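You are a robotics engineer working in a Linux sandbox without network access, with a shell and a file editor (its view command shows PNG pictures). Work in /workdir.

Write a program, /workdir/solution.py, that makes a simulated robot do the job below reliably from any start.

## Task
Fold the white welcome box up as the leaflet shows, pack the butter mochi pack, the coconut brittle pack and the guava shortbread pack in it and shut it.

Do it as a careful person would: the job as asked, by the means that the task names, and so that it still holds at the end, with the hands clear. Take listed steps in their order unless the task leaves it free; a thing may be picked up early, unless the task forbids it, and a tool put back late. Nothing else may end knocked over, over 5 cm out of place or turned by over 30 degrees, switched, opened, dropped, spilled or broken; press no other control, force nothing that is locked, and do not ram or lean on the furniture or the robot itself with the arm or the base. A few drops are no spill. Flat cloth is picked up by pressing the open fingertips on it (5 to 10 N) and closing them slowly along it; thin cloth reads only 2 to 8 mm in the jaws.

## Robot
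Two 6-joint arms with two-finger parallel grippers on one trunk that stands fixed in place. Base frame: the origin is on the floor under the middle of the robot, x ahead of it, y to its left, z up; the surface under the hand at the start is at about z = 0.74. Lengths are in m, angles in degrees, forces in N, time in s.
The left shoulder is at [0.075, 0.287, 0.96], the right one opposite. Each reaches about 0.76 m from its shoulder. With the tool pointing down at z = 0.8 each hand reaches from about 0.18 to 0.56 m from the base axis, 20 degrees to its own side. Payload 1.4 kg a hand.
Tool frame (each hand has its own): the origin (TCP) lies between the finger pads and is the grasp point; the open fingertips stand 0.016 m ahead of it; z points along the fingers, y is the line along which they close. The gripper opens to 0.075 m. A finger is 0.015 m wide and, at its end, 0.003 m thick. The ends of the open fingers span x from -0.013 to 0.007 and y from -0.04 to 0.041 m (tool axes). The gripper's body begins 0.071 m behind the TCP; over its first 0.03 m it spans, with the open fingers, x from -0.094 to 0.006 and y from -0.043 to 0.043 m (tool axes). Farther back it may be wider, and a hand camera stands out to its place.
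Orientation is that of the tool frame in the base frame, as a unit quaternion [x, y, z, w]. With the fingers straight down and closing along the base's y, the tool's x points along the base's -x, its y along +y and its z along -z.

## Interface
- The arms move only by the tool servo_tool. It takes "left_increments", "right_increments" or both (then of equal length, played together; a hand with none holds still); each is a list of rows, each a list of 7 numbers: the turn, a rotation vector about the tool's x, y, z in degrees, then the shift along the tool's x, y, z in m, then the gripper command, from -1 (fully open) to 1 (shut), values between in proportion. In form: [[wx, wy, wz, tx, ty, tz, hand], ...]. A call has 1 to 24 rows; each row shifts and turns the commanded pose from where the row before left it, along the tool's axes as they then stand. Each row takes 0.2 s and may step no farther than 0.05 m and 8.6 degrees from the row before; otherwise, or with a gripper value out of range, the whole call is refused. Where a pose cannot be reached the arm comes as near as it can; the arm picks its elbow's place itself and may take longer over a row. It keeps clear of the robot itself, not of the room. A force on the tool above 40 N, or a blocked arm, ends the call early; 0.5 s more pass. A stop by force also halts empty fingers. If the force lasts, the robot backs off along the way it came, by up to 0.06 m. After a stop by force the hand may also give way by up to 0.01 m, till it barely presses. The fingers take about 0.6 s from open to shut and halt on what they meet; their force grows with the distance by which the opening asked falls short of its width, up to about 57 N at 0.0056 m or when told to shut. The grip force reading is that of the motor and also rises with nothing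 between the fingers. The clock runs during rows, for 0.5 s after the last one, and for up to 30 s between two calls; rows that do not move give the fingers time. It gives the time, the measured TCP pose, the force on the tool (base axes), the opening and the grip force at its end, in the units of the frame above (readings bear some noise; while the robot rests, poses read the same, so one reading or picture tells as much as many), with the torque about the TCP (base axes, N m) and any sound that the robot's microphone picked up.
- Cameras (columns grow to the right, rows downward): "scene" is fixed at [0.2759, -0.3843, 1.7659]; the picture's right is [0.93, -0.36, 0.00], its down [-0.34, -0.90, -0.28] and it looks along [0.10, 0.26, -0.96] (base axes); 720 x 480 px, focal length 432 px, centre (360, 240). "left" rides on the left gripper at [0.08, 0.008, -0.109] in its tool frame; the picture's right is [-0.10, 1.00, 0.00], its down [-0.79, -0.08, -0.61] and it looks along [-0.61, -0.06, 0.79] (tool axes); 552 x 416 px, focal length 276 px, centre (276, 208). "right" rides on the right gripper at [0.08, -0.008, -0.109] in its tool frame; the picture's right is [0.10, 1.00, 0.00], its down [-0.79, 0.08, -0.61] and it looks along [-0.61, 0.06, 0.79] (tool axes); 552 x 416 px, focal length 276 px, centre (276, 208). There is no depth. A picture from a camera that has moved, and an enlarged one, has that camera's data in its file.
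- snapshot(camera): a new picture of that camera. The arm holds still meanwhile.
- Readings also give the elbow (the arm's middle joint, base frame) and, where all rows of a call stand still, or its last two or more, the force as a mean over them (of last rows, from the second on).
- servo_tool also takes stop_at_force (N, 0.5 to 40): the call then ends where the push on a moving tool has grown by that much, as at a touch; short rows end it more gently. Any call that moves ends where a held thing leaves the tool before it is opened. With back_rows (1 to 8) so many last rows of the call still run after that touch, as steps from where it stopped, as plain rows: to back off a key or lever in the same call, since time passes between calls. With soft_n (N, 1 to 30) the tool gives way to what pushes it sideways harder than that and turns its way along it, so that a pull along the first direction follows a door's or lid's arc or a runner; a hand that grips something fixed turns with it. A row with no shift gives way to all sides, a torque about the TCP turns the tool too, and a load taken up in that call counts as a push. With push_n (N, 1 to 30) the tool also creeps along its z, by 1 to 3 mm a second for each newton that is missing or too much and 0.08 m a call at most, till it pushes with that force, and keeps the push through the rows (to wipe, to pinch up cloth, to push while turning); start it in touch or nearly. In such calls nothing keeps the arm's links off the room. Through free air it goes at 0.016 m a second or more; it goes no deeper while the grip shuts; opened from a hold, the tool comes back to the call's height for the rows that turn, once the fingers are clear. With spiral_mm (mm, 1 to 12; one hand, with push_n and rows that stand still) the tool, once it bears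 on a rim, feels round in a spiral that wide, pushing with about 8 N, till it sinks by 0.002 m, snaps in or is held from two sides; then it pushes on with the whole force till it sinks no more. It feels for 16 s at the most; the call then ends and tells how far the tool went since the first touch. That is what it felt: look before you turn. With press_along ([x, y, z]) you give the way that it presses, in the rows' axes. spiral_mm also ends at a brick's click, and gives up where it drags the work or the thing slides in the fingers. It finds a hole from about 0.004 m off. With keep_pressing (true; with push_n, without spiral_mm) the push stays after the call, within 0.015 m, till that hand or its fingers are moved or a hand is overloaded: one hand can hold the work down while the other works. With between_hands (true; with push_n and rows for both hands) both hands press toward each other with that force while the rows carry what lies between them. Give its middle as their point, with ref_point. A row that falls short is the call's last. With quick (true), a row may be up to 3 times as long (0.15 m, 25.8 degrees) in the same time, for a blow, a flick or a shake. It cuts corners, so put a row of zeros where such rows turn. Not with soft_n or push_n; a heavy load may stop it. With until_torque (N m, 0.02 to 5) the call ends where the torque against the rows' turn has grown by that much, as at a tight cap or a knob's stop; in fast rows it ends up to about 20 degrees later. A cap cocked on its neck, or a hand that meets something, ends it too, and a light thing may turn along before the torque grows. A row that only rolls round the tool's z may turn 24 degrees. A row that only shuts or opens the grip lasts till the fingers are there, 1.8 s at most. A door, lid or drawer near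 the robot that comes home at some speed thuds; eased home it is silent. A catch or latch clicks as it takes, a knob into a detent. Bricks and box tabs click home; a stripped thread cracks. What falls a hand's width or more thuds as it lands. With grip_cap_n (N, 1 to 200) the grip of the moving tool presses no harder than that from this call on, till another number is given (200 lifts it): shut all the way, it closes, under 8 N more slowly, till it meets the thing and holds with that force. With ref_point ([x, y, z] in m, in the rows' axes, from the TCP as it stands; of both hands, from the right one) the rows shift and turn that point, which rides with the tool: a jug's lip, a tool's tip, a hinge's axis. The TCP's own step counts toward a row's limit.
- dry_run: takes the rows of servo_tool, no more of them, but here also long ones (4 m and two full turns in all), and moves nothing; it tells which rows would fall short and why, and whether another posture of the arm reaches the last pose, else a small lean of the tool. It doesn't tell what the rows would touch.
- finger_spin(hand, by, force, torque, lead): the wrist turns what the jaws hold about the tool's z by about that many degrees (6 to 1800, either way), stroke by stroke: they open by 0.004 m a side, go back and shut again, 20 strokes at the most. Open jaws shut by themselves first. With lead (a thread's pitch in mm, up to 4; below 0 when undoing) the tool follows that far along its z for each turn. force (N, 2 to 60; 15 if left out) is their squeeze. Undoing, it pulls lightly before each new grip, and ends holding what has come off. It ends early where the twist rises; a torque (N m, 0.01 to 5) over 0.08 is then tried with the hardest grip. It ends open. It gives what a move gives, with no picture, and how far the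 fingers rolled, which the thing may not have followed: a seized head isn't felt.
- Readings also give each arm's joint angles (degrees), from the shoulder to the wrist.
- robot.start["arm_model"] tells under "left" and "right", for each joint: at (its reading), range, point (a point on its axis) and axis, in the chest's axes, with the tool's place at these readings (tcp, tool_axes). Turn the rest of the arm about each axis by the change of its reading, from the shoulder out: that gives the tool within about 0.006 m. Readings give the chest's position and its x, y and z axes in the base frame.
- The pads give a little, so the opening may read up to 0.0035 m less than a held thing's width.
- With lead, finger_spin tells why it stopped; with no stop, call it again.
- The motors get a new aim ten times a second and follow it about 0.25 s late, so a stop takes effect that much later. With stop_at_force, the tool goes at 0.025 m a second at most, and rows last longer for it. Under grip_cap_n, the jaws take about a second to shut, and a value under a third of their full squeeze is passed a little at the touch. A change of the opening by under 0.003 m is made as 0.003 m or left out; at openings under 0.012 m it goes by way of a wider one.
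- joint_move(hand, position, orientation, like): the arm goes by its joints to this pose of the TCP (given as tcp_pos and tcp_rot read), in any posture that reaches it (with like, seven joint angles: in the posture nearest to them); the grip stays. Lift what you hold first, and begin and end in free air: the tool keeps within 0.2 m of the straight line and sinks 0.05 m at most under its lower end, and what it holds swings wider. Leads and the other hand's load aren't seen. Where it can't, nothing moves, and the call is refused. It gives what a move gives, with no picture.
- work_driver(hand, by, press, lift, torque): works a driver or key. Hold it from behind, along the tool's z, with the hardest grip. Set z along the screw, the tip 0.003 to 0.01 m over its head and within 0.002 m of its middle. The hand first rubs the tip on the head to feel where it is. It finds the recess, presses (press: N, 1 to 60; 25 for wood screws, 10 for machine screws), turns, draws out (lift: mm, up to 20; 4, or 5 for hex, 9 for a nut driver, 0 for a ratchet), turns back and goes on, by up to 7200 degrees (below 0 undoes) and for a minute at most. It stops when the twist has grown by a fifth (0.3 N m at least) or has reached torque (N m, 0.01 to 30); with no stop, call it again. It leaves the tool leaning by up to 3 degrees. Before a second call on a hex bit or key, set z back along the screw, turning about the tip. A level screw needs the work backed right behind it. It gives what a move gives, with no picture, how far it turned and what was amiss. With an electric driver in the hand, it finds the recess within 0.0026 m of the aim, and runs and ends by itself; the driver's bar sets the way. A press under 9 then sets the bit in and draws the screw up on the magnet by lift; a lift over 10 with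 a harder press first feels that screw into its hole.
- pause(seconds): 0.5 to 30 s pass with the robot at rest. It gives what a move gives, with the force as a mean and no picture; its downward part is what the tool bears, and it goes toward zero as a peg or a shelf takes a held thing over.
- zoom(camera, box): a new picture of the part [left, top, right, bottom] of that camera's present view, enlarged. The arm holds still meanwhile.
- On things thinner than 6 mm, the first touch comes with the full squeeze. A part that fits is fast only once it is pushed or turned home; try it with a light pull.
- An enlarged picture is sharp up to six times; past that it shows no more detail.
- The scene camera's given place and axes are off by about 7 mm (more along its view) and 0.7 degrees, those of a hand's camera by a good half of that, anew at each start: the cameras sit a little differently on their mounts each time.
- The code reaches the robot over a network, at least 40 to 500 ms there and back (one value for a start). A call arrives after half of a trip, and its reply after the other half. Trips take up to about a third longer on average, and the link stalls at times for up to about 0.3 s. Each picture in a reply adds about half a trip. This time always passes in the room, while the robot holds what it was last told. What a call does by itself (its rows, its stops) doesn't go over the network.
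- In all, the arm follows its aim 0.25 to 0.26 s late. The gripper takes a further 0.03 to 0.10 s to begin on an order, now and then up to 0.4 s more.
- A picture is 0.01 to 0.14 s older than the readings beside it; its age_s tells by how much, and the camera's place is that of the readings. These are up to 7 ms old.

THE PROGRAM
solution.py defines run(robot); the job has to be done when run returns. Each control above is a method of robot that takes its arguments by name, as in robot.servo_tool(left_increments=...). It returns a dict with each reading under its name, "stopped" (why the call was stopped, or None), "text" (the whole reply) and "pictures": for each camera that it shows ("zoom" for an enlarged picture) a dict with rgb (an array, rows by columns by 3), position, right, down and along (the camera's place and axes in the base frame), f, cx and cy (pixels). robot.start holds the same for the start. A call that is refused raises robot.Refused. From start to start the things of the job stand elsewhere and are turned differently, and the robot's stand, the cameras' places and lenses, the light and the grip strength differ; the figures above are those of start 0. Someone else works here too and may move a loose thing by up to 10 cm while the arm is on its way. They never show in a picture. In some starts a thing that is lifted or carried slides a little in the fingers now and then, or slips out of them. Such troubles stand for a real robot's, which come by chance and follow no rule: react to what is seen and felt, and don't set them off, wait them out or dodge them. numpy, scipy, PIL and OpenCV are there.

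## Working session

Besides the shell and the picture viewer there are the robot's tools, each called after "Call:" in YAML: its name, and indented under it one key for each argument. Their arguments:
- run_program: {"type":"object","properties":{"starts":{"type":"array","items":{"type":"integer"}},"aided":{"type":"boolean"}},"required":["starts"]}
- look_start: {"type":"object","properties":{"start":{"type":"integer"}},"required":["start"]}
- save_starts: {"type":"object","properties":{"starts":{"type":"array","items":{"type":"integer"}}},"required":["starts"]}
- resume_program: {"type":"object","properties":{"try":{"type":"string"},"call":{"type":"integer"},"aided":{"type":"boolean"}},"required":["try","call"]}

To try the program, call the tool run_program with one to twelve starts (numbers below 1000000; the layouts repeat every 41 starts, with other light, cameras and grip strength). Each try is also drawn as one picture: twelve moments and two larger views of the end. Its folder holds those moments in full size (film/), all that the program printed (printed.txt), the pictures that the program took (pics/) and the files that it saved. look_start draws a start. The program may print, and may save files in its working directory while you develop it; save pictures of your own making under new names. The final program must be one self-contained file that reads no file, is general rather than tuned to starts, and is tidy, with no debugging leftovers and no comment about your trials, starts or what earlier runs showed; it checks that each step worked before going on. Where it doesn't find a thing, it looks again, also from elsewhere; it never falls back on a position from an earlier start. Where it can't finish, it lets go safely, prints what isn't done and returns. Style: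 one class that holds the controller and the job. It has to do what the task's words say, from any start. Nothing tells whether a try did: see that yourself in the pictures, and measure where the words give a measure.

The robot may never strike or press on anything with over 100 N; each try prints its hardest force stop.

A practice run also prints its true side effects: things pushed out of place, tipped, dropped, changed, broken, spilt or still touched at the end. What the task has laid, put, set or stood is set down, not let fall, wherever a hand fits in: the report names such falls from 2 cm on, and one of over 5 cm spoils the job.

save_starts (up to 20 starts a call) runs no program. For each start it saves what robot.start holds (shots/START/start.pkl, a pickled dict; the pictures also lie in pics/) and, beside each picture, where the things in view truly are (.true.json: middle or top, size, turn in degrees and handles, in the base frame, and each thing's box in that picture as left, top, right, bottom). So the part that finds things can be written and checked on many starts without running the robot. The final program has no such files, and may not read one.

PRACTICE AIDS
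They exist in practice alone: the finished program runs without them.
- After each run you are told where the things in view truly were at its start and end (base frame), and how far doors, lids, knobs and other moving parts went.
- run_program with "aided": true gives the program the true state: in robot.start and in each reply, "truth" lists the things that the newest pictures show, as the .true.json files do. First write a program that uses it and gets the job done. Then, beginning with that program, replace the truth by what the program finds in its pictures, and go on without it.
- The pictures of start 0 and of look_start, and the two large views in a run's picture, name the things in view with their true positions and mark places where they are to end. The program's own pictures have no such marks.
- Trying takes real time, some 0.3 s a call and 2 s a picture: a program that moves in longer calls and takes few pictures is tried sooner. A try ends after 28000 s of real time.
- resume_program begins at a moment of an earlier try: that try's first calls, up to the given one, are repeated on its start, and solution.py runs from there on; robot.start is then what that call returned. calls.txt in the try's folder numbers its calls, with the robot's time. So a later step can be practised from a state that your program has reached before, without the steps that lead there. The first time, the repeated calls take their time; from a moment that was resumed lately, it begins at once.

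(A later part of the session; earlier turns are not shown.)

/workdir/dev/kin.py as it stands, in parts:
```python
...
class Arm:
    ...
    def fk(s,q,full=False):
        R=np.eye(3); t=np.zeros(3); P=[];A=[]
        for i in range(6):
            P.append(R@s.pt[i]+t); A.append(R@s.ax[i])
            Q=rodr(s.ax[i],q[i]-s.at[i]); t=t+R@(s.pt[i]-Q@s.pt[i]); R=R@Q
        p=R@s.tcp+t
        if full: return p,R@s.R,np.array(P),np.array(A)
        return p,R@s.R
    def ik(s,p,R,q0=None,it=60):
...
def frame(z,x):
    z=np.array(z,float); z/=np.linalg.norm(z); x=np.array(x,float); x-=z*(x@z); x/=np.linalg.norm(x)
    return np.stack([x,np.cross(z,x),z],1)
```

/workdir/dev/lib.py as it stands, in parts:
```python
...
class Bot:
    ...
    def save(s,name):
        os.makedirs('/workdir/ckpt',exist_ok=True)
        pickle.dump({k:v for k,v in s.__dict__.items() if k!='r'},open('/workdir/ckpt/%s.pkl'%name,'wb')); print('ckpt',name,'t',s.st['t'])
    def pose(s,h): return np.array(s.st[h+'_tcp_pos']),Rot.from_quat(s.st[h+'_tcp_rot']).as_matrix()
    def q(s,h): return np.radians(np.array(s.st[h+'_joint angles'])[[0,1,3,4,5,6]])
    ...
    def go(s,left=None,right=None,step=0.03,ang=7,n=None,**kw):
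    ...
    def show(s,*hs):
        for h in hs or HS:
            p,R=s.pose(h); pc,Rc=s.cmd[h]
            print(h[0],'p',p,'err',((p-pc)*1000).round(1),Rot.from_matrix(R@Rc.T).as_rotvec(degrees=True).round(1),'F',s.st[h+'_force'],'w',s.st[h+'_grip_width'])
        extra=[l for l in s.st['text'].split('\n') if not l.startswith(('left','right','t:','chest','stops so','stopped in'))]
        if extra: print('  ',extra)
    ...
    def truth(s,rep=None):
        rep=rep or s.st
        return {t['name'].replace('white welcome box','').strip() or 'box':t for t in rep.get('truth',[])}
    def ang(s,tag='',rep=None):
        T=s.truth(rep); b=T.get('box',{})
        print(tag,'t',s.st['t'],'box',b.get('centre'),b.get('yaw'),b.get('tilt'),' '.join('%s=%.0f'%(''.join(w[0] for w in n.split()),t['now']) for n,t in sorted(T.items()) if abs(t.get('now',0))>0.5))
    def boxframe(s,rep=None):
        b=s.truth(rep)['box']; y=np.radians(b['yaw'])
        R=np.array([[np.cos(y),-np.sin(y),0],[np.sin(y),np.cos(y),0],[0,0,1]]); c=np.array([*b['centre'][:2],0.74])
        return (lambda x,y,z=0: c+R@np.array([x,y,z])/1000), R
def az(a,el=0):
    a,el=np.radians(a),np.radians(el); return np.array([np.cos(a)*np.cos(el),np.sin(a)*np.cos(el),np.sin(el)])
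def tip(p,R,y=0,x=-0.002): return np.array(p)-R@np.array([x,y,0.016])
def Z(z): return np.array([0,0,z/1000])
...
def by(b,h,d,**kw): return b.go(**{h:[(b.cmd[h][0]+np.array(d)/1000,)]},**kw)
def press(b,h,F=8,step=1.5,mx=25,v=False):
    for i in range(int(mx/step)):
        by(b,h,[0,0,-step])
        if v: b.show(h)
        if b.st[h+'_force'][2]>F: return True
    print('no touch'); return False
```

Call:
run_program:
  starts: [5]
  aided: true

```text
start 5: the program ran to its end; ended at 27 s after 34 calls; force stops 0; side effects: wb box is still touched; picture: runs/008_start5/film.png
truly, at the start (base frame, m): white welcome box middle [0.519, -0.19, 0.741], turned 170.0 degrees; butter mochi pack middle [0.431, 0.134, 0.751], turned 91.0 degrees; white welcome box inside top [0.519, -0.191, 0.743], turned 170.0 degrees; coconut brittle pack middle [0.577, 0.183, 0.749], turned -99.0 degrees; guava shortbread pack middle [0.583, 0.083, 0.75], turned -98.0 degrees; white welcome box right side middle [0.41, -0.171, 0.741], turned to 0.0 degrees (shut 90.0, open 0.0); white welcome box right front ear middle [0.43, -0.056, 0.741], turned to -0.0 degrees (shut 90.0, open 0.0); white welcome box inner wall middle [0.547, -0.022, 0.741], turned to 0.0 degrees (shut 90.0, open 0.0); white welcome box right back ear middle [0.391, -0.285, 0.741], turned to 0.0 degrees (shut 90.0, open 0.0); white welcome box wall top middle [0.543, -0.049, 0.741], turned to -0.0 degrees (shut 90.0, open 0.0); white welcome box front wall middle [0.538, -0.076, 0.741], turned to -0.0 degrees (shut 90.0, open 0.0); white welcome box back wall middle [0.5, -0.304, 0.741], turned to -0.0 degrees (shut 90.0, open 0.0); white welcome box right lid wing middle [0.382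, -0.399, 0.741], turned to 0.0 degrees (shut 90.0, open 0.0); white welcome box left front ear middle [0.648, -0.092, 0.741], turned to -0.0 degrees (shut 90.0, open 0.0)
truly, at the end (base frame, m): white welcome box middle [0.528, -0.198, 0.741], turned 170.0 degrees; butter mochi pack middle [0.431, 0.134, 0.751], turned 91.0 degrees; white welcome box inside top [0.527, -0.2, 0.743], turned 170.0 degrees; coconut brittle pack middle [0.577, 0.183, 0.749], turned -99.0 degrees; guava shortbread pack middle [0.583, 0.083, 0.75], turned -98.0 degrees; white welcome box front wall middle [0.548, -0.084, 0.742], turned to 0.0 degrees (shut 90.0, open 0.0); white welcome box right side middle [0.419, -0.178, 0.742], turned to 0.0 degrees (shut 90.0, open 0.0); white welcome box wall top middle [0.553, -0.057, 0.742], turned to -0.0 degrees (shut 90.0, open 0.0); white welcome box right back ear middle [0.398, -0.291, 0.742], turned to 0.0 degrees (shut 90.0, open 0.0); white welcome box inner wall middle [0.558, -0.031, 0.742], turned to -0.0 degrees (shut 90.0, open 0.0); white welcome box left front ear middle [0.657, -0.102, 0.742], turned to 0.0 degrees (shut 90.0, open 0.0); white welcome box left side middle [0.636, -0.218, 0.742], turned to 0.0 degrees (shut 90.0, open 0.0); white welcome box right front ear middle [0.44, -0.062, 0.742], turned to 0.0 degrees (shut 90.0, open 0.0); white welcome box back wall middle [0.507, -0.312, 0.741], turned to 0.0 degrees (shut 90.0, open 0.0); white welcome box left back ear middle [0.616, -0.331, 0.742], turned to 0.0 degrees (shut 90.0, open 0.0); white welcome box right lid wing middle [0.387, -0.405, 0.742], turned to 0.0 degrees (shut 90.0, open 0.0)
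truly, parts that move: white welcome box right side turns from 90 (shut) to 0 (open) degrees: 0 at the start, 0 to 0 on the way, 0 at the end; white welcome box right front ear turns from 90 (shut) to 0 (open) degrees: -0 at the start, -0 to -0 on the way, 0 at the end; white welcome box inner wall turns from 90 (shut) to 0 (open) degrees: 0 at the start, 0 to 0 on the way, -0 at the end; white welcome box right back ear turns from 90 (shut) to 0 (open) degrees: 0 at the start, 0 to 0 on the way, 0 at the end; white welcome box wall top turns from 90 (shut) to 0 (open) degrees: -0 at the start, -0 to -0 on the way, -0 at the end; white welcome box front wall turns from 90 (shut) to 0 (open) degrees: -0 at the start, -0 to -0 on the way, 0 at the end; white welcome box back wall turns from 90 (shut) to 0 (open) degrees: -0 at the start, -0 to -0 on the way, 0 at the end; white welcome box right lid wing turns from 90 (shut) to 0 (open) degrees: 0 at the start, 0 to 0 on the way, 0 at the end
start t 0.0 box [0.519, -0.19, 0.741] 170.0 0 
l p [ 0.5376 -0.1413  0.7612] err [ 8.9 -6.7 16.7] [-1.9 -2.2  0.3] F [-5.0, 4.2, 13.6] w 0.0
 t 12.9 box [0.527, -0.197, 0.741] 170.0 0 
r p [ 0.3619 -0.1951  0.7495] err [-0.8 -0.2  0.3] [ 0.   0.  -0.4] F [-3.4, 0.8, 7.2] w 0.0
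ckpt a t 19.0
r p [ 0.3689 -0.1968  0.7514] err [ 0.3 -0.8  1.2] [-0.1 -0.2 -0.4] F [-2.2, -0.7, 3.5] w 0.0
 t 19.9 box [0.528, -0.198, 0.741] 170.0 0 
r p [ 0.3718 -0.1979  0.7503] err [-0.8 -1.2  0.1] [-0.2 -0.1 -0.3] F [-2.6, -0.9, 2.7] w 0.0
 t 20.6 box [0.528, -0.198, 0.741] 170.0 0 
r p [ 0.376  -0.1975  0.7504] err [-0.5 -0.1  0.2] [-0.2 -0.3 -0.4] F [0.0, 0.9, 0.9] w 0.0
 t 21.4 box [0.528, -0.198, 0.741] 170.0 0 
r p [ 0.3792 -0.1979  0.7508] err [-0.3 -0.   0.6] [-0.  -0.3 -0.4] F [-2.5, -1.5, 3.0] w 0.0
 t 22.1 box [0.528, -0.198, 0.741] 170.0 0 
r p [ 0.3803 -0.1975  0.7538] err [ 0.7  0.4 -0.3] [ 0.  -0.4 -0.3] F [0.7, 2.9, -3.8] w 0.0
5 t 23.0 box [0.528, -0.198, 0.741] 170.0 0 
r p [ 0.3808 -0.1977  0.7578] err [ 0.7  0.3 -0.1] [ 0.  -0.4 -0.3] F [1.2, 1.2, -4.2] w 0.0
10 t 23.8 box [0.528, -0.198, 0.741] 170.0 0 
r p [ 0.3817 -0.1983  0.7653] err [-0.4  0.1 -0.1] [-0.1 -0.4 -0.4] F [-0.4, 0.9, -2.5] w 0.0
20 t 24.5 box [0.528, -0.198, 0.741] 170.0 0 
r p [ 0.3865 -0.1984  0.7754] err [-0.9  0.9 -0.3] [ 0.1 -0.3 -0.3] F [-0.3, -0.3, -3.3] w 0.0
35 t 25.3 box [0.528, -0.198, 0.741] 170.0 0 
r p [ 0.3945 -0.2     0.7838] err [-0.6  0.7 -0.5] [ 0.  -0.4 -0.3] F [-0.8, 0.5, -3.4] w 0.0
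50 t 26.1 box [0.528, -0.198, 0.741] 170.0 0 
r p [ 0.408  -0.2026  0.7915] err [-0.3  0.4 -0.5] [-0.1 -0.4 -0.4] F [-1.5, 0.8, -3.6] w 0.0
70 t 26.8 box [0.528, -0.198, 0.741] 170.0 0 
 t 26.8 box [0.528, -0.198, 0.741] 170.0 0
```

```bash
cd /workdir; cat >> dev/lib.py <<'EOF'
K=np.array([350,400,300,20,22,20.])
def loaded(b,h,p,R,F):
    """command pose that makes the tool at (p,R) push with F"""
    A=b.arm[h]; q,e=A.ik(p,R,b.q(h)); pp,RR,Pj,Ax=A.fk(q,True)
    tau=np.cross(Ax,pp+RR[:,2]*0.016-Pj)@np.array(F)
    p2,R2=A.fk(q+tau/K)
    return p+p2-pp,R2@RR.T@R
def taus(b,h):
    A=b.arm[h]; q=b.q(h); p,RR,Pj,Ax=A.fk(q,True); pm,Rm=b.pose(h); pc,Rc=b.cmd[h]
    qc,e=A.ik(p+pc-pm,Rc@Rm.T@RR,q)
    tau=np.cross(Ax,p-Pj)@np.array(b.st[h+'_force'])+Ax@np.array(b.st[h+'_wrist_torque'])
    print('   dq',np.degrees(q-qc).round(2),'tau',tau.round(2))
EOF
cat > solution.py <<'EOF'
import sys; sys.path.insert(0,'/workdir/dev')
from lib import *
def run(robot):
    b=Bot(robot); b.ang('start')
    B,Rb=b.boxframe()
    RL=frame(az(-42,-50),az(138))
    d=-Rb[:,0]
    RR=frame(d*np.sin(0.6)+np.array([0,0,-np.cos(0.6)]),Rb[:,1])
    b.go(left=[(tip(B(-10,-50,80),RL),RL,1)],right=[(tip(B(144,30,80),RR),RR,1)])
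    b.go(left=[(tip(B(-10,-50,8),RL),)],right=[(tip(B(144,30,4),RR),)])
    p,R=b.cmd['left']
    for F in (5,10,15,20):
        b.go(left=[loaded(b,'left',p,R,[0,0,-F])]); b.show('left'); taus(b,'left'); b.ang()
    B,Rb=b.boxframe()
    b.go(right=[(tip(B(144,30,1),RR),)])
    press(b,'right',6,1); b.show('right')
    b.save('a')
    p0=b.cmd['right'][0]+Z(1)
    robot.snapshot(camera='right')
    for x in (8,12,14,16):
        b.go(right=[(p0+d*x/1000,)]); b.show('right'); b.ang()
    robot.snapshot(camera='right')
    for a in (5,10,20,35,50,70):
        r=44.5; b.go(right=[(p0+d*(16+r-r*np.cos(np.radians(a)))/1000+Z(r*np.sin(np.radians(a))),)]); b.show('right'); b.ang(a)
    b.ang('',robot.snapshot(camera='right'))
EOF
```

```text
(no output)
```

Call:
run_program:
  starts: [5]
  aided: true

```text
start 5: the program ran to its end; ended at 20 s after 25 calls; force stops 0; side effects: wb box is still touched; picture: runs/009_start5/film.png
truly, at the start (base frame, m): white welcome box middle [0.519, -0.19, 0.741], turned 170.0 degrees; butter mochi pack middle [0.431, 0.134, 0.751], turned 91.0 degrees; white welcome box inside top [0.519, -0.191, 0.743], turned 170.0 degrees; coconut brittle pack middle [0.577, 0.183, 0.749], turned -99.0 degrees; guava shortbread pack middle [0.583, 0.083, 0.75], turned -98.0 degrees; white welcome box right side middle [0.41, -0.171, 0.741], turned to 0.0 degrees (shut 90.0, open 0.0); white welcome box right front ear middle [0.43, -0.056, 0.741], turned to -0.0 degrees (shut 90.0, open 0.0); white welcome box inner wall middle [0.547, -0.022, 0.741], turned to 0.0 degrees (shut 90.0, open 0.0); white welcome box right back ear middle [0.391, -0.285, 0.741], turned to 0.0 degrees (shut 90.0, open 0.0); white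 welcome box wall top middle [0.543, -0.049, 0.741], turned to -0.0 degrees (shut 90.0, open 0.0); white welcome box front wall middle [0.538, -0.076, 0.741], turned to -0.0 degrees (shut 90.0, open 0.0); white welcome box back wall middle [0.5, -0.304, 0.741], turned to -0.0 degrees (shut 90.0, open 0.0); white welcome box right lid wing middle [0.382, -0.399, 0.741], turned to 0.0 degrees (shut 90.0, open 0.0); white welcome box left front ear middle [0.648, -0.092, 0.741], turned to -0.0 degrees (shut 90.0, open 0.0)
truly, at the end (base frame, m): white welcome box middle [0.524, -0.192, 0.741], turned 171.0 degrees; butter mochi pack middle [0.431, 0.134, 0.751], turned 91.0 degrees; white welcome box inside top [0.524, -0.194, 0.743], turned 171.0 degrees; coconut brittle pack middle [0.577, 0.183, 0.749], turned -99.0 degrees; guava shortbread pack middle [0.583, 0.083, 0.75], turned -98.0 degrees; white welcome box front wall middle [0.542, -0.078, 0.742], turned to 0.0 degrees (shut 90.0, open 0.0); white welcome box right side middle [0.415, -0.175, 0.742], turned to 0.1 degrees (shut 90.0, open 0.0); white welcome box wall top middle [0.547, -0.051, 0.742], turned to -0.0 degrees (shut 90.0, open 0.0); white welcome box right back ear middle [0.396, -0.288, 0.742], turned to 0.1 degrees (shut 90.0, open 0.0); white welcome box inner wall middle [0.551, -0.024, 0.742], turned to -0.0 degrees (shut 90.0, open 0.0); white welcome box left front ear middle [0.652, -0.094, 0.742], turned to 0.0 degrees (shut 90.0, open 0.0); white welcome box left side middle [0.633, -0.21, 0.742], turned to 0.0 degrees (shut 90.0, open 0.0); white welcome box right front ear middle [0.433, -0.059, 0.742], turned to 0.1 degrees (shut 90.0, open 0.0); white welcome box back wall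 middle [0.505, -0.307, 0.741], turned to 0.0 degrees (shut 90.0, open 0.0); white welcome box right lid wing middle [0.388, -0.403, 0.742], turned to 0.0 degrees (shut 90.0, open 0.0); white welcome box left back ear middle [0.615, -0.324, 0.742], turned to 0.0 degrees (shut 90.0, open 0.0)
truly, parts that move: white welcome box right side turns from 90 (shut) to 0 (open) degrees: 0 at the start, 0 to 0.1 on the way, 0.1 at the end; white welcome box right front ear turns from 90 (shut) to 0 (open) degrees: -0 at the start, -0 to 0.1 on the way, 0.1 at the end; white welcome box inner wall turns from 90 (shut) to 0 (open) degrees: 0 at the start, 0 to 0 on the way, -0 at the end; white welcome box right back ear turns from 90 (shut) to 0 (open) degrees: 0 at the start, 0 to 0.1 on the way, 0.1 at the end; white welcome box wall top turns from 90 (shut) to 0 (open) degrees: -0 at the start, -0 to -0 on the way, -0 at the end; white welcome box front wall turns from 90 (shut) to 0 (open) degrees: -0 at the start, -0 to -0 on the way, 0 at the end; white welcome box back wall turns from 90 (shut) to 0 (open) degrees: -0 at the start, -0 to -0 on the way, 0 at the end; white welcome box right lid wing turns from 90 (shut) to 0 (open) degrees: 0 at the start, 0 to 0 on the way, 0 at the end
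t t 0.0 box [0.519, -0.19, 0.741] 170.0 0 
l p [ 0.5318 -0.1354  0.7624] err [10.7 -7.9 14.3] [-2.1 -2.3  0.3] F [-7.0, 6.6, 9.2] w 0.0
   dq [-0.11 -0.21 -1.43 -1.48  0.15  0.14] tau [-0.03 -3.82 -0.79  0.9   0.01 -0.05]
 t 5.2 box [0.521, -0.192, 0.741] 170.0 0 
l p [ 0.5319 -0.1341  0.7606] err [ 18.7 -13.8  22.9] [-3.8 -4.2  0.5] F [-6.1, 4.6, 14.9] w 0.0
   dq [-0.19 -0.59 -1.59 -3.46  0.22  0.2 ] tau [ 0.44 -7.74 -3.41 -0.2  -0.03  0.01]
 t 6.0 box [0.521, -0.192, 0.741] 170.0 0 
l p [ 0.5306 -0.1341  0.7588] err [ 25.5 -21.3  31. ] [-5.3 -5.8  0.2] F [-0.5, -0.5, 20.2] w 0.0
   dq [-0.13 -0.61 -2.65 -4.59  0.1  -0.03] tau [  0.41 -12.46  -7.31  -2.35  -0.04   0.04]
 t 6.7 box [0.521, -0.192, 0.741] 170.0 0 
l p [ 0.5288 -0.1333  0.756 ] err [ 31.9 -28.1  37.6] [-6.5 -7.4  0.2] F [-3.1, 3.4, 22.6] w 0.0
   dq [-0.03 -0.58 -3.68 -5.56  0.27 -0.01] tau [ -0.23 -13.09  -7.01  -1.72   0.12  -0.06]
 t 7.5 box [0.521, -0.192, 0.741] 170.0 0 
r p [ 0.3642 -0.1983  0.7493] err [-0.5 -1.4  0.1] [-0.1 -0.1 -0.3] F [-6.1, -1.8, 8.0] w 0.0
ckpt a t 12.2
r p [ 0.371  -0.1998  0.7498] err [-1.6 -1.5 -0.4] [-0.4  0.  -0.4] F [-2.7, -1.0, 3.3] w 0.0
 t 13.1 box [0.521, -0.192, 0.741] 170.0 0 
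r p [ 0.3728 -0.2007  0.7502] err [-3.8 -1.7 -0. ] [-0.4  0.3 -0.5] F [-8.6, 1.6, 8.3] w 0.0
 t 13.8 box [0.521, -0.192, 0.741] 170.0 0 
r p [ 0.3741 -0.2015  0.7501] err [-4.4 -2.1 -0.1] [-0.6  0.6 -0.6] F [-10.4, 0.8, 10.3] w 0.0
 t 14.6 box [0.523, -0.192, 0.741] 171.0 0 
r p [ 0.3754 -0.2024  0.7499] err [-5.1 -2.7 -0.3] [-0.9  0.8 -0.7] F [-11.0, 0.6, 12.4] w 0.0
 t 15.3 box [0.524, -0.192, 0.741] 171.0 0 
r p [ 0.3757 -0.2021  0.7512] err [-5.  -2.4 -2.9] [-0.5  0.9 -0.6] F [-4.9, 1.4, -1.4] w 0.0
5 t 16.2 box [0.524, -0.192, 0.741] 171.0 0 
r p [ 0.378  -0.2006  0.7547] err [-3.2 -0.8 -3.2] [ 0.   0.7 -0.4] F [-0.5, 1.7, -2.7] w 0.0
10 t 16.9 box [0.524, -0.192, 0.741] 171.0 0 
r p [ 0.383  -0.1989  0.7636] err [-0.1  1.3 -1.8] [ 0.5 -0.3 -0.2] F [-0.6, 0.3, -3.0] w 0.0
20 t 17.7 box [0.524, -0.192, 0.741] 171.0 0 
r p [ 0.3883 -0.2005  0.7742] err [-0.1  0.6 -1.5] [ 0.1 -0.3 -0.4] F [-0.1, 1.0, -3.7] w 0.0
35 t 18.5 box [0.524, -0.192, 0.741] 171.0 0 
r p [ 0.3961 -0.2036  0.7838] err [-0.  -1.1 -0.5] [ 0.1 -0.5 -0.4] F [-0.2, 0.1, -2.8] w 0.0
50 t 19.2 box [0.524, -0.192, 0.741] 171.0 0 
r p [ 0.4095 -0.2052  0.7919] err [ 0.2 -0.4 -0.1] [ 0.1 -0.5 -0.4] F [-0.2, 0.1, -3.2] w 0.0
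70 t 20.0 box [0.524, -0.192, 0.741] 171.0 0 
 t 20.0 box [0.524, -0.192, 0.741] 171.0 0
```

```bash
cd /workdir; cat > solution.py <<'EOF'
import sys; sys.path.insert(0,'/workdir/dev')
from lib import *
def run(robot):
    b=Bot(robot); b.ang('start')
    B,Rb=b.boxframe()
    RL=frame(az(-42,-50),az(138))
    d=-Rb[:,0]; t=np.radians(16)
    RR=frame(d*np.sin(t)+np.array([0,0,-np.cos(t)]),Rb[:,1])
    b.go(left=[(tip(B(-30,-60,80),RL),RL,1)],right=[(tip(B(144,50,80),RR),RR,1)])
    b.go(left=[(tip(B(-30,-60,8),RL),)],right=[(tip(B(144,50,4),RR),)])
    p,R=b.cmd['left']
    b.go(left=[loaded(b,'left',p,R,[0,0,-22])]); b.show('left'); b.ang()
    B,Rb=b.boxframe()
    b.go(right=[(tip(B(144,50,0),RR),)])
    press(b,'right',6,1); b.show('right')
    p0=b.cmd['right'][0]+Z(0.7)
    for x in (8,12,15):
        b.go(right=[(p0+d*x/1000,)]); b.show('right'); b.ang()
    for a in (3,6,10,20,35,50,70):
        r=44.5; b.go(right=[(p0+d*(15+r-r*np.cos(np.radians(a)))/1000+Z(r*np.sin(np.radians(a))),)]); b.show('right'); b.ang(a)
    b.ang('',robot.snapshot(camera='right'))
    b.save('a')
EOF
```

```text
(no output)
```

Call:
run_program:
  starts: [5]
  aided: true

```text
start 5: the program ran to its end; ended at 18 s after 19 calls; force stops 0; side effects: wb box is still touched; picture: runs/010_start5/film.png
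truly, at the start (base frame, m): white welcome box middle [0.519, -0.19, 0.741], turned 170.0 degrees; butter mochi pack middle [0.431, 0.134, 0.751], turned 91.0 degrees; white welcome box inside top [0.519, -0.191, 0.743], turned 170.0 degrees; coconut brittle pack middle [0.577, 0.183, 0.749], turned -99.0 degrees; guava shortbread pack middle [0.583, 0.083, 0.75], turned -98.0 degrees; white welcome box right side middle [0.41, -0.171, 0.741], turned to 0.0 degrees (shut 90.0, open 0.0); white welcome box right front ear middle [0.43, -0.056, 0.741], turned to -0.0 degrees (shut 90.0, open 0.0); white welcome box inner wall middle [0.547, -0.022, 0.741], turned to 0.0 degrees (shut 90.0, open 0.0); white welcome box right back ear middle [0.391, -0.285, 0.741], turned to 0.0 degrees (shut 90.0, open 0.0); white welcome box wall top middle [0.543, -0.049, 0.741], turned to -0.0 degrees (shut 90.0, open 0.0); white welcome box front wall middle [0.538, -0.076, 0.741], turned to -0.0 degrees (shut 90.0, open 0.0); white welcome box back wall middle [0.5, -0.304, 0.741], turned to -0.0 degrees (shut 90.0, open 0.0); white welcome box right lid wing middle [0.382, -0.399, 0.741], turned to 0.0 degrees (shut 90.0, open 0.0); white welcome box left front ear middle [0.648, -0.092, 0.741], turned to -0.0 degrees (shut 90.0, open 0.0)
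truly, at the end (base frame, m): white welcome box middle [0.521, -0.191, 0.741], turned 170.0 degrees; butter mochi pack middle [0.431, 0.134, 0.751], turned 91.0 degrees; white welcome box inside top [0.52, -0.193, 0.743], turned 170.0 degrees; coconut brittle pack middle [0.577, 0.183, 0.749], turned -99.0 degrees; guava shortbread pack middle [0.583, 0.083, 0.75], turned -98.0 degrees; white welcome box front wall middle [0.541, -0.077, 0.741], turned to 0.0 degrees (shut 90.0, open 0.0); white welcome box right side middle [0.412, -0.172, 0.741], turned to -0.0 degrees (shut 90.0, open 0.0); white welcome box wall top middle [0.545, -0.05, 0.742], turned to -0.0 degrees (shut 90.0, open 0.0); white welcome box right back ear middle [0.392, -0.286, 0.742], turned to 0.0 degrees (shut 90.0, open 0.0); white welcome box left front ear middle [0.65, -0.094, 0.742], turned to 0.0 degrees (shut 90.0, open 0.0); white welcome box inner wall middle [0.55, -0.024, 0.742], turned to -0.0 degrees (shut 90.0, open 0.0); white welcome box left side middle [0.63, -0.21, 0.742], turned to 0.0 degrees (shut 90.0, open 0.0); white welcome box back wall middle [0.501, -0.305, 0.741], turned to 0.0 degrees (shut 90.0, open 0.0); white welcome box right front ear middle [0.432, -0.057, 0.742], turned to 0.0 degrees (shut 90.0, open 0.0); white welcome box right lid wing middle [0.382, -0.4, 0.742], turned to 0.0 degrees (shut 90.0, open 0.0); white welcome box left back ear middle [0.61, -0.324, 0.742], turned to 0.0 degrees (shut 90.0, open 0.0)
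truly, parts that move: white welcome box right side turns from 90 (shut) to 0 (open) degrees: 0 at the start, 0 to 0 on the way, -0 at the end; white welcome box right front ear turns from 90 (shut) to 0 (open) degrees: -0 at the start, -0 to -0 on the way, 0 at the end; white welcome box inner wall turns from 90 (shut) to 0 (open) degrees: 0 at the start, 0 to 0 on the way, -0 at the end; white welcome box right back ear turns from 90 (shut) to 0 (open) degrees: 0 at the start, 0 to 0 on the way, 0 at the end; white welcome box wall top turns from 90 (shut) to 0 (open) degrees: -0 at the start, -0 to -0 on the way, -0 at the end; white welcome box front wall turns from 90 (shut) to 0 (open) degrees: -0 at the start, -0 to -0 on the way, 0 at the end; white welcome box back wall turns from 90 (shut) to 0 (open) degrees: -0 at the start, -0 to -0 on the way, 0 at the end; white welcome box right lid wing turns from 90 (shut) to 0 (open) degrees: 0 at the start, 0 to 0 on the way, 0 at the end
start t 0.0 box [0.519, -0.19, 0.741] 170.0 0 
l p [ 0.5495 -0.1255  0.7539] err [ 35.  -28.6  40.2] [-7.1 -8.5  0.2] F [-0.8, 0.1, 23.6] w 0.0
 t 5.8 box [0.521, -0.191, 0.741] 170.0 0 
r p [ 0.366  -0.2167  0.7523] err [ 0.2 -0.3  0.9] [-0.3  0.2 -0.5] F [-3.5, -1.0, 6.7] w 0.0
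r p [ 0.3669 -0.2179  0.7522] err [-6.8 -0.1  0.1] [-0.   1.5 -0.4] F [-7.1, 2.8, 12.1] w 0.0
 t 10.5 box [0.521, -0.191, 0.741] 170.0 0 
r p [ 0.3673 -0.2184  0.752 ] err [-10.3   0.1  -0.1] [ 0.2  2.1 -0.5] F [-11.7, 4.1, 18.0] w 0.0
 t 11.2 box [0.521, -0.191, 0.741] 170.0 0 
r p [ 0.3675 -0.2187  0.752 ] err [-13.1   0.3  -0.1] [ 0.1  2.9 -0.6] F [-12.3, 4.5, 20.6] w 0.0
 t 12.0 box [0.521, -0.191, 0.741] 170.0 0 
r p [ 0.3678 -0.2185  0.7525] err [-12.8   0.6  -1.9] [ 0.2  2.9 -0.6] F [-8.8, 5.1, 12.8] w 0.0
3 t 12.8 box [0.521, -0.191, 0.741] 170.0 0 
r p [ 0.3703 -0.2186  0.7536] err [-10.5   0.5  -3.1] [ 0.4  2.3 -0.5] F [-3.1, -0.2, -0.4] w 0.0
6 t 13.6 box [0.521, -0.191, 0.741] 170.0 0 
r p [ 0.3765 -0.2187  0.7567] err [-4.8  0.5 -3.1] [ 0.4  1.2 -0.5] F [0.3, 0.4, -4.8] w 0.0
10 t 14.3 box [0.521, -0.191, 0.741] 170.0 0 
r p [ 0.3836 -0.217   0.7649] err [ 0.4  2.5 -2.4] [ 0.6  0.1 -0.2] F [0.1, 0.5, -3.3] w 0.0
20 t 15.1 box [0.521, -0.191, 0.741] 170.0 0 
r p [ 0.3881 -0.2193  0.7759] err [-0.4  1.1 -1.7] [ 0.4  0.1 -0.2] F [-1.0, 0.4, -2.8] w 0.0
35 t 15.9 box [0.521, -0.191, 0.741] 170.0 0 
r p [ 0.3968 -0.2198  0.7839] err [ 0.6  2.  -2.3] [ 0.4 -0.1 -0.2] F [-2.4, -0.8, -2.0] w 0.0
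50 t 16.6 box [0.521, -0.191, 0.741] 170.0 0 
r p [ 0.4098 -0.2232  0.7937] err [ 0.4  0.9 -0.2] [ 0.1 -0.3 -0.3] F [-3.5, -0.9, 1.0] w 0.0
70 t 17.4 box [0.521, -0.191, 0.741] 170.0 0 
 t 17.4 box [0.521, -0.191, 0.741] 170.0 0 
ckpt a t 17.4
```

```bash
cd /workdir; cat >> dev/lib.py <<'EOF'
def rot(ax,deg): return Rot.from_rotvec(np.array(ax)/np.linalg.norm(ax)*np.radians(deg)).as_matrix()
def about(pose,c,Q): return c+Q@(pose[0]-c),Q@pose[1]
def G(w): return float(np.clip(1-2*w/75,-1,1))
EOF
cat > solution.py <<'EOF'
import sys; sys.path.insert(0,'/workdir/dev')
from lib import *
def run(robot):
    b=Bot(robot); b.ang('start'); h='right'
    B,Rb=b.boxframe()
    d=-Rb[:,0]; ax=np.cross(d,[0,0,-1]); ax=-ax  # +rotation lifts outer finger
    if (np.cross(ax,-d))[2]<0: ax=-ax
    R=frame([0,0,-1],Rb[:,1])
    def rep(t=''):
        T=np.array(b.st[h+'_wrist_torque']); F=np.array(b.st[h+'_force']); p=b.pose(h)[0]
        print(t,'p',p,'Fd %.1f Fz %.1f T %.2f w %.1f gf %.1f'%(F@d,F[2],T@ax,b.st[h+'_grip_width']*1000,b.st[h+'_grip_force']),'rs',b.truth()['right side']['now'],b.truth()['box']['centre'],b.truth()['box']['tilt'], b.st['text'].split('\n')[-1] if 'chest' not in b.st['text'].split('\n')[-1] else '')
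    c=B(104,0,0)
    b.go(right=[(tip(c+Z(60),R),R,-1),(tip(c+Z(8),R),)],left=[([0.33,0.05,0.9],frame([0.6,-0.3,-0.3],[-1,1,0]))]); rep()
    press(b,h,10,1); rep('touch')
    p,R0=b.pose(h); c=p+R0[:,2]*0.016
    for a in (-6,-4,-2,0,2):
        b.go(right=[loaded(b,h,*about((p+Z(1),R),c,rot(ax,a)),[0,0,-20])]); rep(a)
    b.save('a')
EOF
```

```text
(no output)
```

Call:
run_program:
  starts: [5]
  aided: true

```text
start 5: the program ran to its end; ended at 17 s after 19 calls; force stops 0; side effects: wb box is still touched; picture: runs/011_start5/film.png
truly, at the start (base frame, m): white welcome box middle [0.519, -0.19, 0.741], turned 170.0 degrees; butter mochi pack middle [0.431, 0.134, 0.751], turned 91.0 degrees; white welcome box inside top [0.519, -0.191, 0.743], turned 170.0 degrees; coconut brittle pack middle [0.577, 0.183, 0.749], turned -99.0 degrees; guava shortbread pack middle [0.583, 0.083, 0.75], turned -98.0 degrees; white welcome box right side middle [0.41, -0.171, 0.741], turned to 0.0 degrees (shut 90.0, open 0.0); white welcome box right front ear middle [0.43, -0.056, 0.741], turned to -0.0 degrees (shut 90.0, open 0.0); white welcome box inner wall middle [0.547, -0.022, 0.741], turned to 0.0 degrees (shut 90.0, open 0.0); white welcome box right back ear middle [0.391, -0.285, 0.741], turned to 0.0 degrees (shut 90.0, open 0.0); white welcome box wall top middle [0.543, -0.049, 0.741], turned to -0.0 degrees (shut 90.0, open 0.0); white welcome box front wall middle [0.538, -0.076, 0.741], turned to -0.0 degrees (shut 90.0, open 0.0); white welcome box back wall middle [0.5, -0.304, 0.741], turned to -0.0 degrees (shut 90.0, open 0.0); white welcome box right lid wing middle [0.382, -0.399, 0.741], turned to 0.0 degrees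 (shut 90.0, open 0.0); white welcome box left front ear middle [0.648, -0.092, 0.741], turned to -0.0 degrees (shut 90.0, open 0.0)
truly, at the end (base frame, m): white welcome box middle [0.519, -0.19, 0.741], turned 170.0 degrees; butter mochi pack middle [0.431, 0.134, 0.751], turned 91.0 degrees; white welcome box inside top [0.519, -0.191, 0.743], turned 170.0 degrees; coconut brittle pack middle [0.577, 0.183, 0.749], turned -99.0 degrees; guava shortbread pack middle [0.583, 0.083, 0.75], turned -98.0 degrees; white welcome box right side middle [0.41, -0.171, 0.741], turned to 0.0 degrees (shut 90.0, open 0.0); white welcome box right back ear middle [0.391, -0.285, 0.741], turned to 0.0 degrees (shut 90.0, open 0.0); white welcome box right front ear middle [0.43, -0.056, 0.741], turned to 0.0 degrees (shut 90.0, open 0.0); white welcome box back wall middle [0.5, -0.304, 0.741], turned to 0.0 degrees (shut 90.0, open 0.0); white welcome box front wall middle [0.538, -0.076, 0.742], turned to 0.0 degrees (shut 90.0, open 0.0); white welcome box wall top middle [0.543, -0.049, 0.742], turned to -0.0 degrees (shut 90.0, open 0.0); white welcome box inner wall middle [0.547, -0.022, 0.742], turned to -0.0 degrees (shut 90.0, open 0.0); white welcome box left side middle [0.628, -0.208, 0.742], turned to 0.0 degrees (shut 90.0, open 0.0); white welcome box right lid wing middle [0.382, -0.399, 0.741], turned to 0.0 degrees (shut 90.0, open 0.0); white welcome box left back ear middle [0.609, -0.322, 0.741], turned to 0.0 degrees (shut 90.0, open 0.0); white welcome box left front ear middle [0.648, -0.092, 0.742], turned to -0.0 degrees (shut 90.0, open 0.0)
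truly, parts that move: white welcome box right side turns from 90 (shut) to 0 (open) degrees: 0 at the start, 0 to 0 on the way, 0 at the end; white welcome box right front ear turns from 90 (shut) to 0 (open) degrees: -0 at the start, -0 to -0 on the way, 0 at the end; white welcome box inner wall turns from 90 (shut) to 0 (open) degrees: 0 at the start, 0 to 0 on the way, -0 at the end; white welcome box right back ear turns from 90 (shut) to 0 (open) degrees: 0 at the start, 0 to 0 on the way, 0 at the end; white welcome box wall top turns from 90 (shut) to 0 (open) degrees: -0 at the start, -0 to -0 on the way, -0 at the end; white welcome box front wall turns from 90 (shut) to 0 (open) degrees: -0 at the start, -0 to -0 on the way, 0 at the end; white welcome box back wall turns from 90 (shut) to 0 (open) degrees: -0 at the start, -0 to -0 on the way, 0 at the end; white welcome box right lid wing turns from 90 (shut) to 0 (open) degrees: 0 at the start, 0 to 0 on the way, 0 at the end
start t 0.0 box [0.519, -0.19, 0.741] 170.0 0 
 p [ 0.4162 -0.1735  0.7666] Fd -1.3 Fz 2.3 T 0.03 w 74.9 gf 0.1 rs 0.0 [0.519, -0.19, 0.741] 0 
touch p [ 0.4161 -0.1742  0.7557] Fd -5.1 Fz 10.4 T -0.35 w 74.9 gf 0.0 rs 0.0 [0.519, -0.19, 0.741] 0 
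-6 p [ 0.4128 -0.172   0.7562] Fd 3.5 Fz 21.5 T 0.81 w 74.5 gf 0.0 rs 0.0 [0.519, -0.19, 0.742] 0 
-4 p [ 0.4138 -0.1735  0.756 ] Fd -0.9 Fz 17.0 T 0.48 w 74.5 gf 0.1 rs 0.0 [0.519, -0.19, 0.742] 0 
-2 p [ 0.4145 -0.1736  0.755 ] Fd -0.7 Fz 15.3 T 0.40 w 74.9 gf 0.1 rs 0.0 [0.519, -0.19, 0.742] 0 
0 p [ 0.4155 -0.1742  0.7546] Fd -4.9 Fz 14.5 T -0.62 w 74.9 gf 0.0 rs 0.0 [0.519, -0.19, 0.741] 0 
2 p [ 0.4161 -0.174   0.7558] Fd -6.2 Fz 17.9 T -0.75 w 74.5 gf 0.0 rs 0.0 [0.519, -0.19, 0.741] 0 
ckpt a t 17.2
```

```bash
cd /workdir; cat > solution.py <<'EOF'
import sys; sys.path.insert(0,'/workdir/dev')
from lib import *
def run(robot):
    b=Bot(robot,'a'); h='right'
    B,Rb=b.boxframe()
    d=-Rb[:,0]; ax=np.cross(d,[0,0,-1])
    if (np.cross(ax,-d))[2]<0: ax=-ax
    R=frame([0,0,-1],Rb[:,1])
    def rep(t=''):
        T=np.array(b.st[h+'_wrist_torque']); F=np.array(b.st[h+'_force']); p=b.pose(h)[0]
        print(t,'p',p,'Fd %.1f Fz %.1f T %.2f w %.1f gf %.1f'%(F@d,F[2],T@ax,b.st[h+'_grip_width']*1000,b.st[h+'_grip_force']),'rs',b.truth()['right side']['now'],b.truth()['box']['centre'],b.truth()['box']['tilt'], b.st['text'].split('\n')[-1] if 'chest' not in b.st['text'].split('\n')[-1] else '')
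    p=np.array([0.4152,-0.1740,0.7560]); c=p-Z(16)
    P0=about((p,R),c,rot(ax,-1.3))
    b.go(right=[loaded(b,h,*P0,[0,0,-22])]); rep()
    b.go(right=[(None,None,1)],grip_cap_n=10); rep('sq')
    b.go(right=[(None,None,1)],n=3); rep('sq')
    robot.snapshot(camera='right')
    w=b.st[h+'_grip_width']; cB=c+d*(w/2+0.002)
    for a in (2,4,7,10,15,20,25):
        b.go(right=[loaded(b,h,*about(P0,cB,rot(ax,a)),[0,0,-22])]); rep(a)
    robot.snapshot(camera='right')
    b.save('b')
EOF
```

```text
(no output)
```

Call:
resume_program:
  try: "runs/011_start5"
  call: 19
  aided: true

```text
start 5: the program ran to its end; ended at 31 s after 12 calls; force stops 0; side effects: wb box is still touched; picture: runs/012_start5/film.png
truly, at the start (base frame, m): white welcome box middle [0.519, -0.19, 0.741], turned 170.0 degrees; butter mochi pack middle [0.431, 0.134, 0.751], turned 91.0 degrees; white welcome box inside top [0.519, -0.191, 0.743], turned 170.0 degrees; coconut brittle pack middle [0.577, 0.183, 0.749], turned -99.0 degrees; guava shortbread pack middle [0.583, 0.083, 0.75], turned -98.0 degrees; white welcome box right side middle [0.41, -0.171, 0.741], turned to 0.0 degrees (shut 90.0, open 0.0); white welcome box right front ear middle [0.43, -0.056, 0.741], turned to -0.0 degrees (shut 90.0, open 0.0); white welcome box inner wall middle [0.547, -0.022, 0.741], turned to 0.0 degrees (shut 90.0, open 0.0); white welcome box right back ear middle [0.391, -0.285, 0.741], turned to 0.0 degrees (shut 90.0, open 0.0); white welcome box wall top middle [0.543, -0.049, 0.741], turned to -0.0 degrees (shut 90.0, open 0.0); white welcome box front wall middle [0.538, -0.076, 0.741], turned to -0.0 degrees (shut 90.0, open 0.0); white welcome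 box back wall middle [0.5, -0.304, 0.741], turned to -0.0 degrees (shut 90.0, open 0.0); white welcome box right lid wing middle [0.382, -0.399, 0.741], turned to 0.0 degrees (shut 90.0, open 0.0); white welcome box left front ear middle [0.648, -0.092, 0.741], turned to -0.0 degrees (shut 90.0, open 0.0)
truly, at the end (base frame, m): white welcome box middle [0.513, -0.188, 0.741], turned 171.0 degrees; butter mochi pack middle [0.431, 0.134, 0.751], turned 91.0 degrees; white welcome box inside top [0.513, -0.189, 0.743], turned 171.0 degrees; coconut brittle pack middle [0.577, 0.183, 0.749], turned -99.0 degrees; guava shortbread pack middle [0.583, 0.083, 0.75], turned -98.0 degrees; white welcome box right side middle [0.404, -0.17, 0.742], turned to 0.0 degrees (shut 90.0, open 0.0); white welcome box right back ear middle [0.387, -0.284, 0.742], turned to 0.0 degrees (shut 90.0, open 0.0); white welcome box right front ear middle [0.422, -0.054, 0.742], turned to 0.0 degrees (shut 90.0, open 0.0); white welcome box front wall middle [0.531, -0.073, 0.742], turned to 0.0 degrees (shut 90.0, open 0.0); white welcome box back wall middle [0.496, -0.302, 0.741], turned to 0.0 degrees (shut 90.0, open 0.0); white welcome box wall top middle [0.536, -0.046, 0.742], turned to -0.0 degrees (shut 90.0, open 0.0); white welcome box left side middle [0.623, -0.205, 0.742], turned to 0.0 degrees (shut 90.0, open 0.0); white welcome box inner wall middle [0.54, -0.019, 0.742], turned to -0.0 degrees (shut 90.0, open 0.0); white welcome box left back ear middle [0.605, -0.318, 0.742], turned to 0.0 degrees (shut 90.0, open 0.0); white welcome box left front ear middle [0.641, -0.089, 0.742], turned to 0.0 degrees (shut 90.0, open 0.0); white welcome box right lid wing middle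 [0.378, -0.399, 0.742], turned to 0.0 degrees (shut 90.0, open 0.0)
truly, parts that move: white welcome box right side turns from 90 (shut) to 0 (open) degrees: 0 at the start, 0 to 13 on the way, 0 at the end; white welcome box right front ear turns from 90 (shut) to 0 (open) degrees: -0 at the start, -0 to -0 on the way, 0 at the end; white welcome box inner wall turns from 90 (shut) to 0 (open) degrees: 0 at the start, 0 to 0 on the way, -0 at the end; white welcome box right back ear turns from 90 (shut) to 0 (open) degrees: 0 at the start, 0 to 0 on the way, 0 at the end; white welcome box wall top turns from 90 (shut) to 0 (open) degrees: -0 at the start, -0 to -0 on the way, -0 at the end; white welcome box front wall turns from 90 (shut) to 0 (open) degrees: -0 at the start, -0 to -0 on the way, 0 at the end; white welcome box back wall turns from 90 (shut) to 0 (open) degrees: -0 at the start, -0 to -0 on the way, 0 at the end; white welcome box right lid wing turns from 90 (shut) to 0 (open) degrees: 0 at the start, 0 to 0 on the way, 0 at the end
 p [ 0.4147 -0.1728  0.7545] Fd 4.3 Fz 17.9 T 0.71 w 74.5 gf 0.0 rs 0.0 [0.519, -0.19, 0.742] 0 
sq p [ 0.4132 -0.1736  0.754 ] Fd 0.0 Fz 17.3 T -0.23 w 65.8 gf 10.2 rs 0.0 [0.517, -0.189, 0.741] 0 
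sq p [ 0.4132 -0.1736  0.754 ] Fd -0.1 Fz 18.3 T -0.17 w 65.8 gf 10.0 rs 0.0 [0.517, -0.189, 0.741] 0 
2 p [ 0.4141 -0.1738  0.7552] Fd -5.8 Fz 15.7 T -0.66 w 65.8 gf 9.4 rs 2.3 [0.517, -0.189, 0.741] 0 
4 p [ 0.4146 -0.174   0.7563] Fd -5.5 Fz 15.7 T -0.74 w 65.8 gf 9.8 rs 4.9 [0.517, -0.189, 0.741] 0 
7 p [ 0.4158 -0.1742  0.7581] Fd -7.2 Fz 16.6 T -0.83 w 65.5 gf 8.2 rs 8.7 [0.517, -0.189, 0.741] 0 
10 p [ 0.4168 -0.1743  0.7601] Fd -6.4 Fz 17.8 T -0.86 w 65.1 gf 7.2 rs 13.0 [0.517, -0.189, 0.741] 0 
15 p [ 0.4249 -0.1748  0.7615] Fd 2.2 Fz 15.7 T -0.46 w 49.7 gf 0.1 rs 0.0 [0.516, -0.189, 0.741] 0 
20 p [ 0.4332 -0.1748  0.7612] Fd 4.4 Fz 12.8 T -0.22 w 29.7 gf 0.0 rs 0.0 [0.515, -0.188, 0.741] 0 
25 p [ 0.4386 -0.1743  0.7605] Fd 2.9 Fz 12.5 T -0.14 w 16.8 gf 0.0 rs 0.0 [0.514, -0.188, 0.741] 0 
ckpt b t 31.2
```

```bash
cd /workdir; cat > solution.py <<'EOF'
import sys; sys.path.insert(0,'/workdir/dev')
from lib import *
def run(robot):
    b=Bot(robot,'a'); h='right'
    B,Rb=b.boxframe()
    R=frame([0,0,-1],[0,-1,0])
    b.go(right=[(tip(B(60,0,30),R),R,1)]); b.go(right=[(tip(B(0,20,30),R),R,1),(tip(B(0,20,3),R),)])
    p=b.cmd[h][0]
    b.go(right=[loaded(b,h,p,R,[0,0,-10])]); b.show(h)
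    b.go(right=[loaded(b,h,p+[-0.12,0.06,0],R,[-4,2,-10])],step=0.01); b.show(h); b.ang()
    by(b,h,[0,0,60])
    B,Rb=b.boxframe(); d=-Rb[:,0]
    RL=frame(az(-48,-55),az(138)); t=np.radians(40)
    RR=frame(d*np.sin(t)+np.array([0,0,-np.cos(t)]),Rb[:,1])
    b.go(right=[(tip(B(150,30,60),RR),RR,1),(tip(B(150,30,-10),RR),)])
    b.go(left=[(tip(B(-40,-60,80),RL),RL,1),(tip(B(-40,-60,6),RL),)])
    p,R=b.cmd['left']
    b.go(left=[loaded(b,'left',p,R,[0,0,-20])]); b.show(); b.ang()
    B,Rb=b.boxframe(); b.B=Rb
    b.save('c')
    def arc(a):
        r=38 if a<90 else 40; a=np.radians(a); return tip(B(86.5+r*np.cos(a),30,1.5+r*np.sin(a))+(-d*np.sin(a)-Z(1000)*np.cos(a))*0.005,RR)
    a=-15; b.go(right=[(arc(-25),)]); b.ang()
    for top in (-5,5,20,40,60,90,120,145):
        b.go(right=[(arc(x),) for x in np.arange(a,top+1,5)]); b.show('right'); r1=b.truth()['right side']['now']
        a=max(-25,top-70)
        b.go(right=[(arc(x),) for x in np.arange(top,a-1,-5)]); b.ang('   top %.1f'%r1)
    b.r.pause(seconds=20); b.go(right=[(None,)]); b.ang('later')
    robot.snapshot(camera='right')
    b.save('d')
EOF
```

```text
(no output)
```

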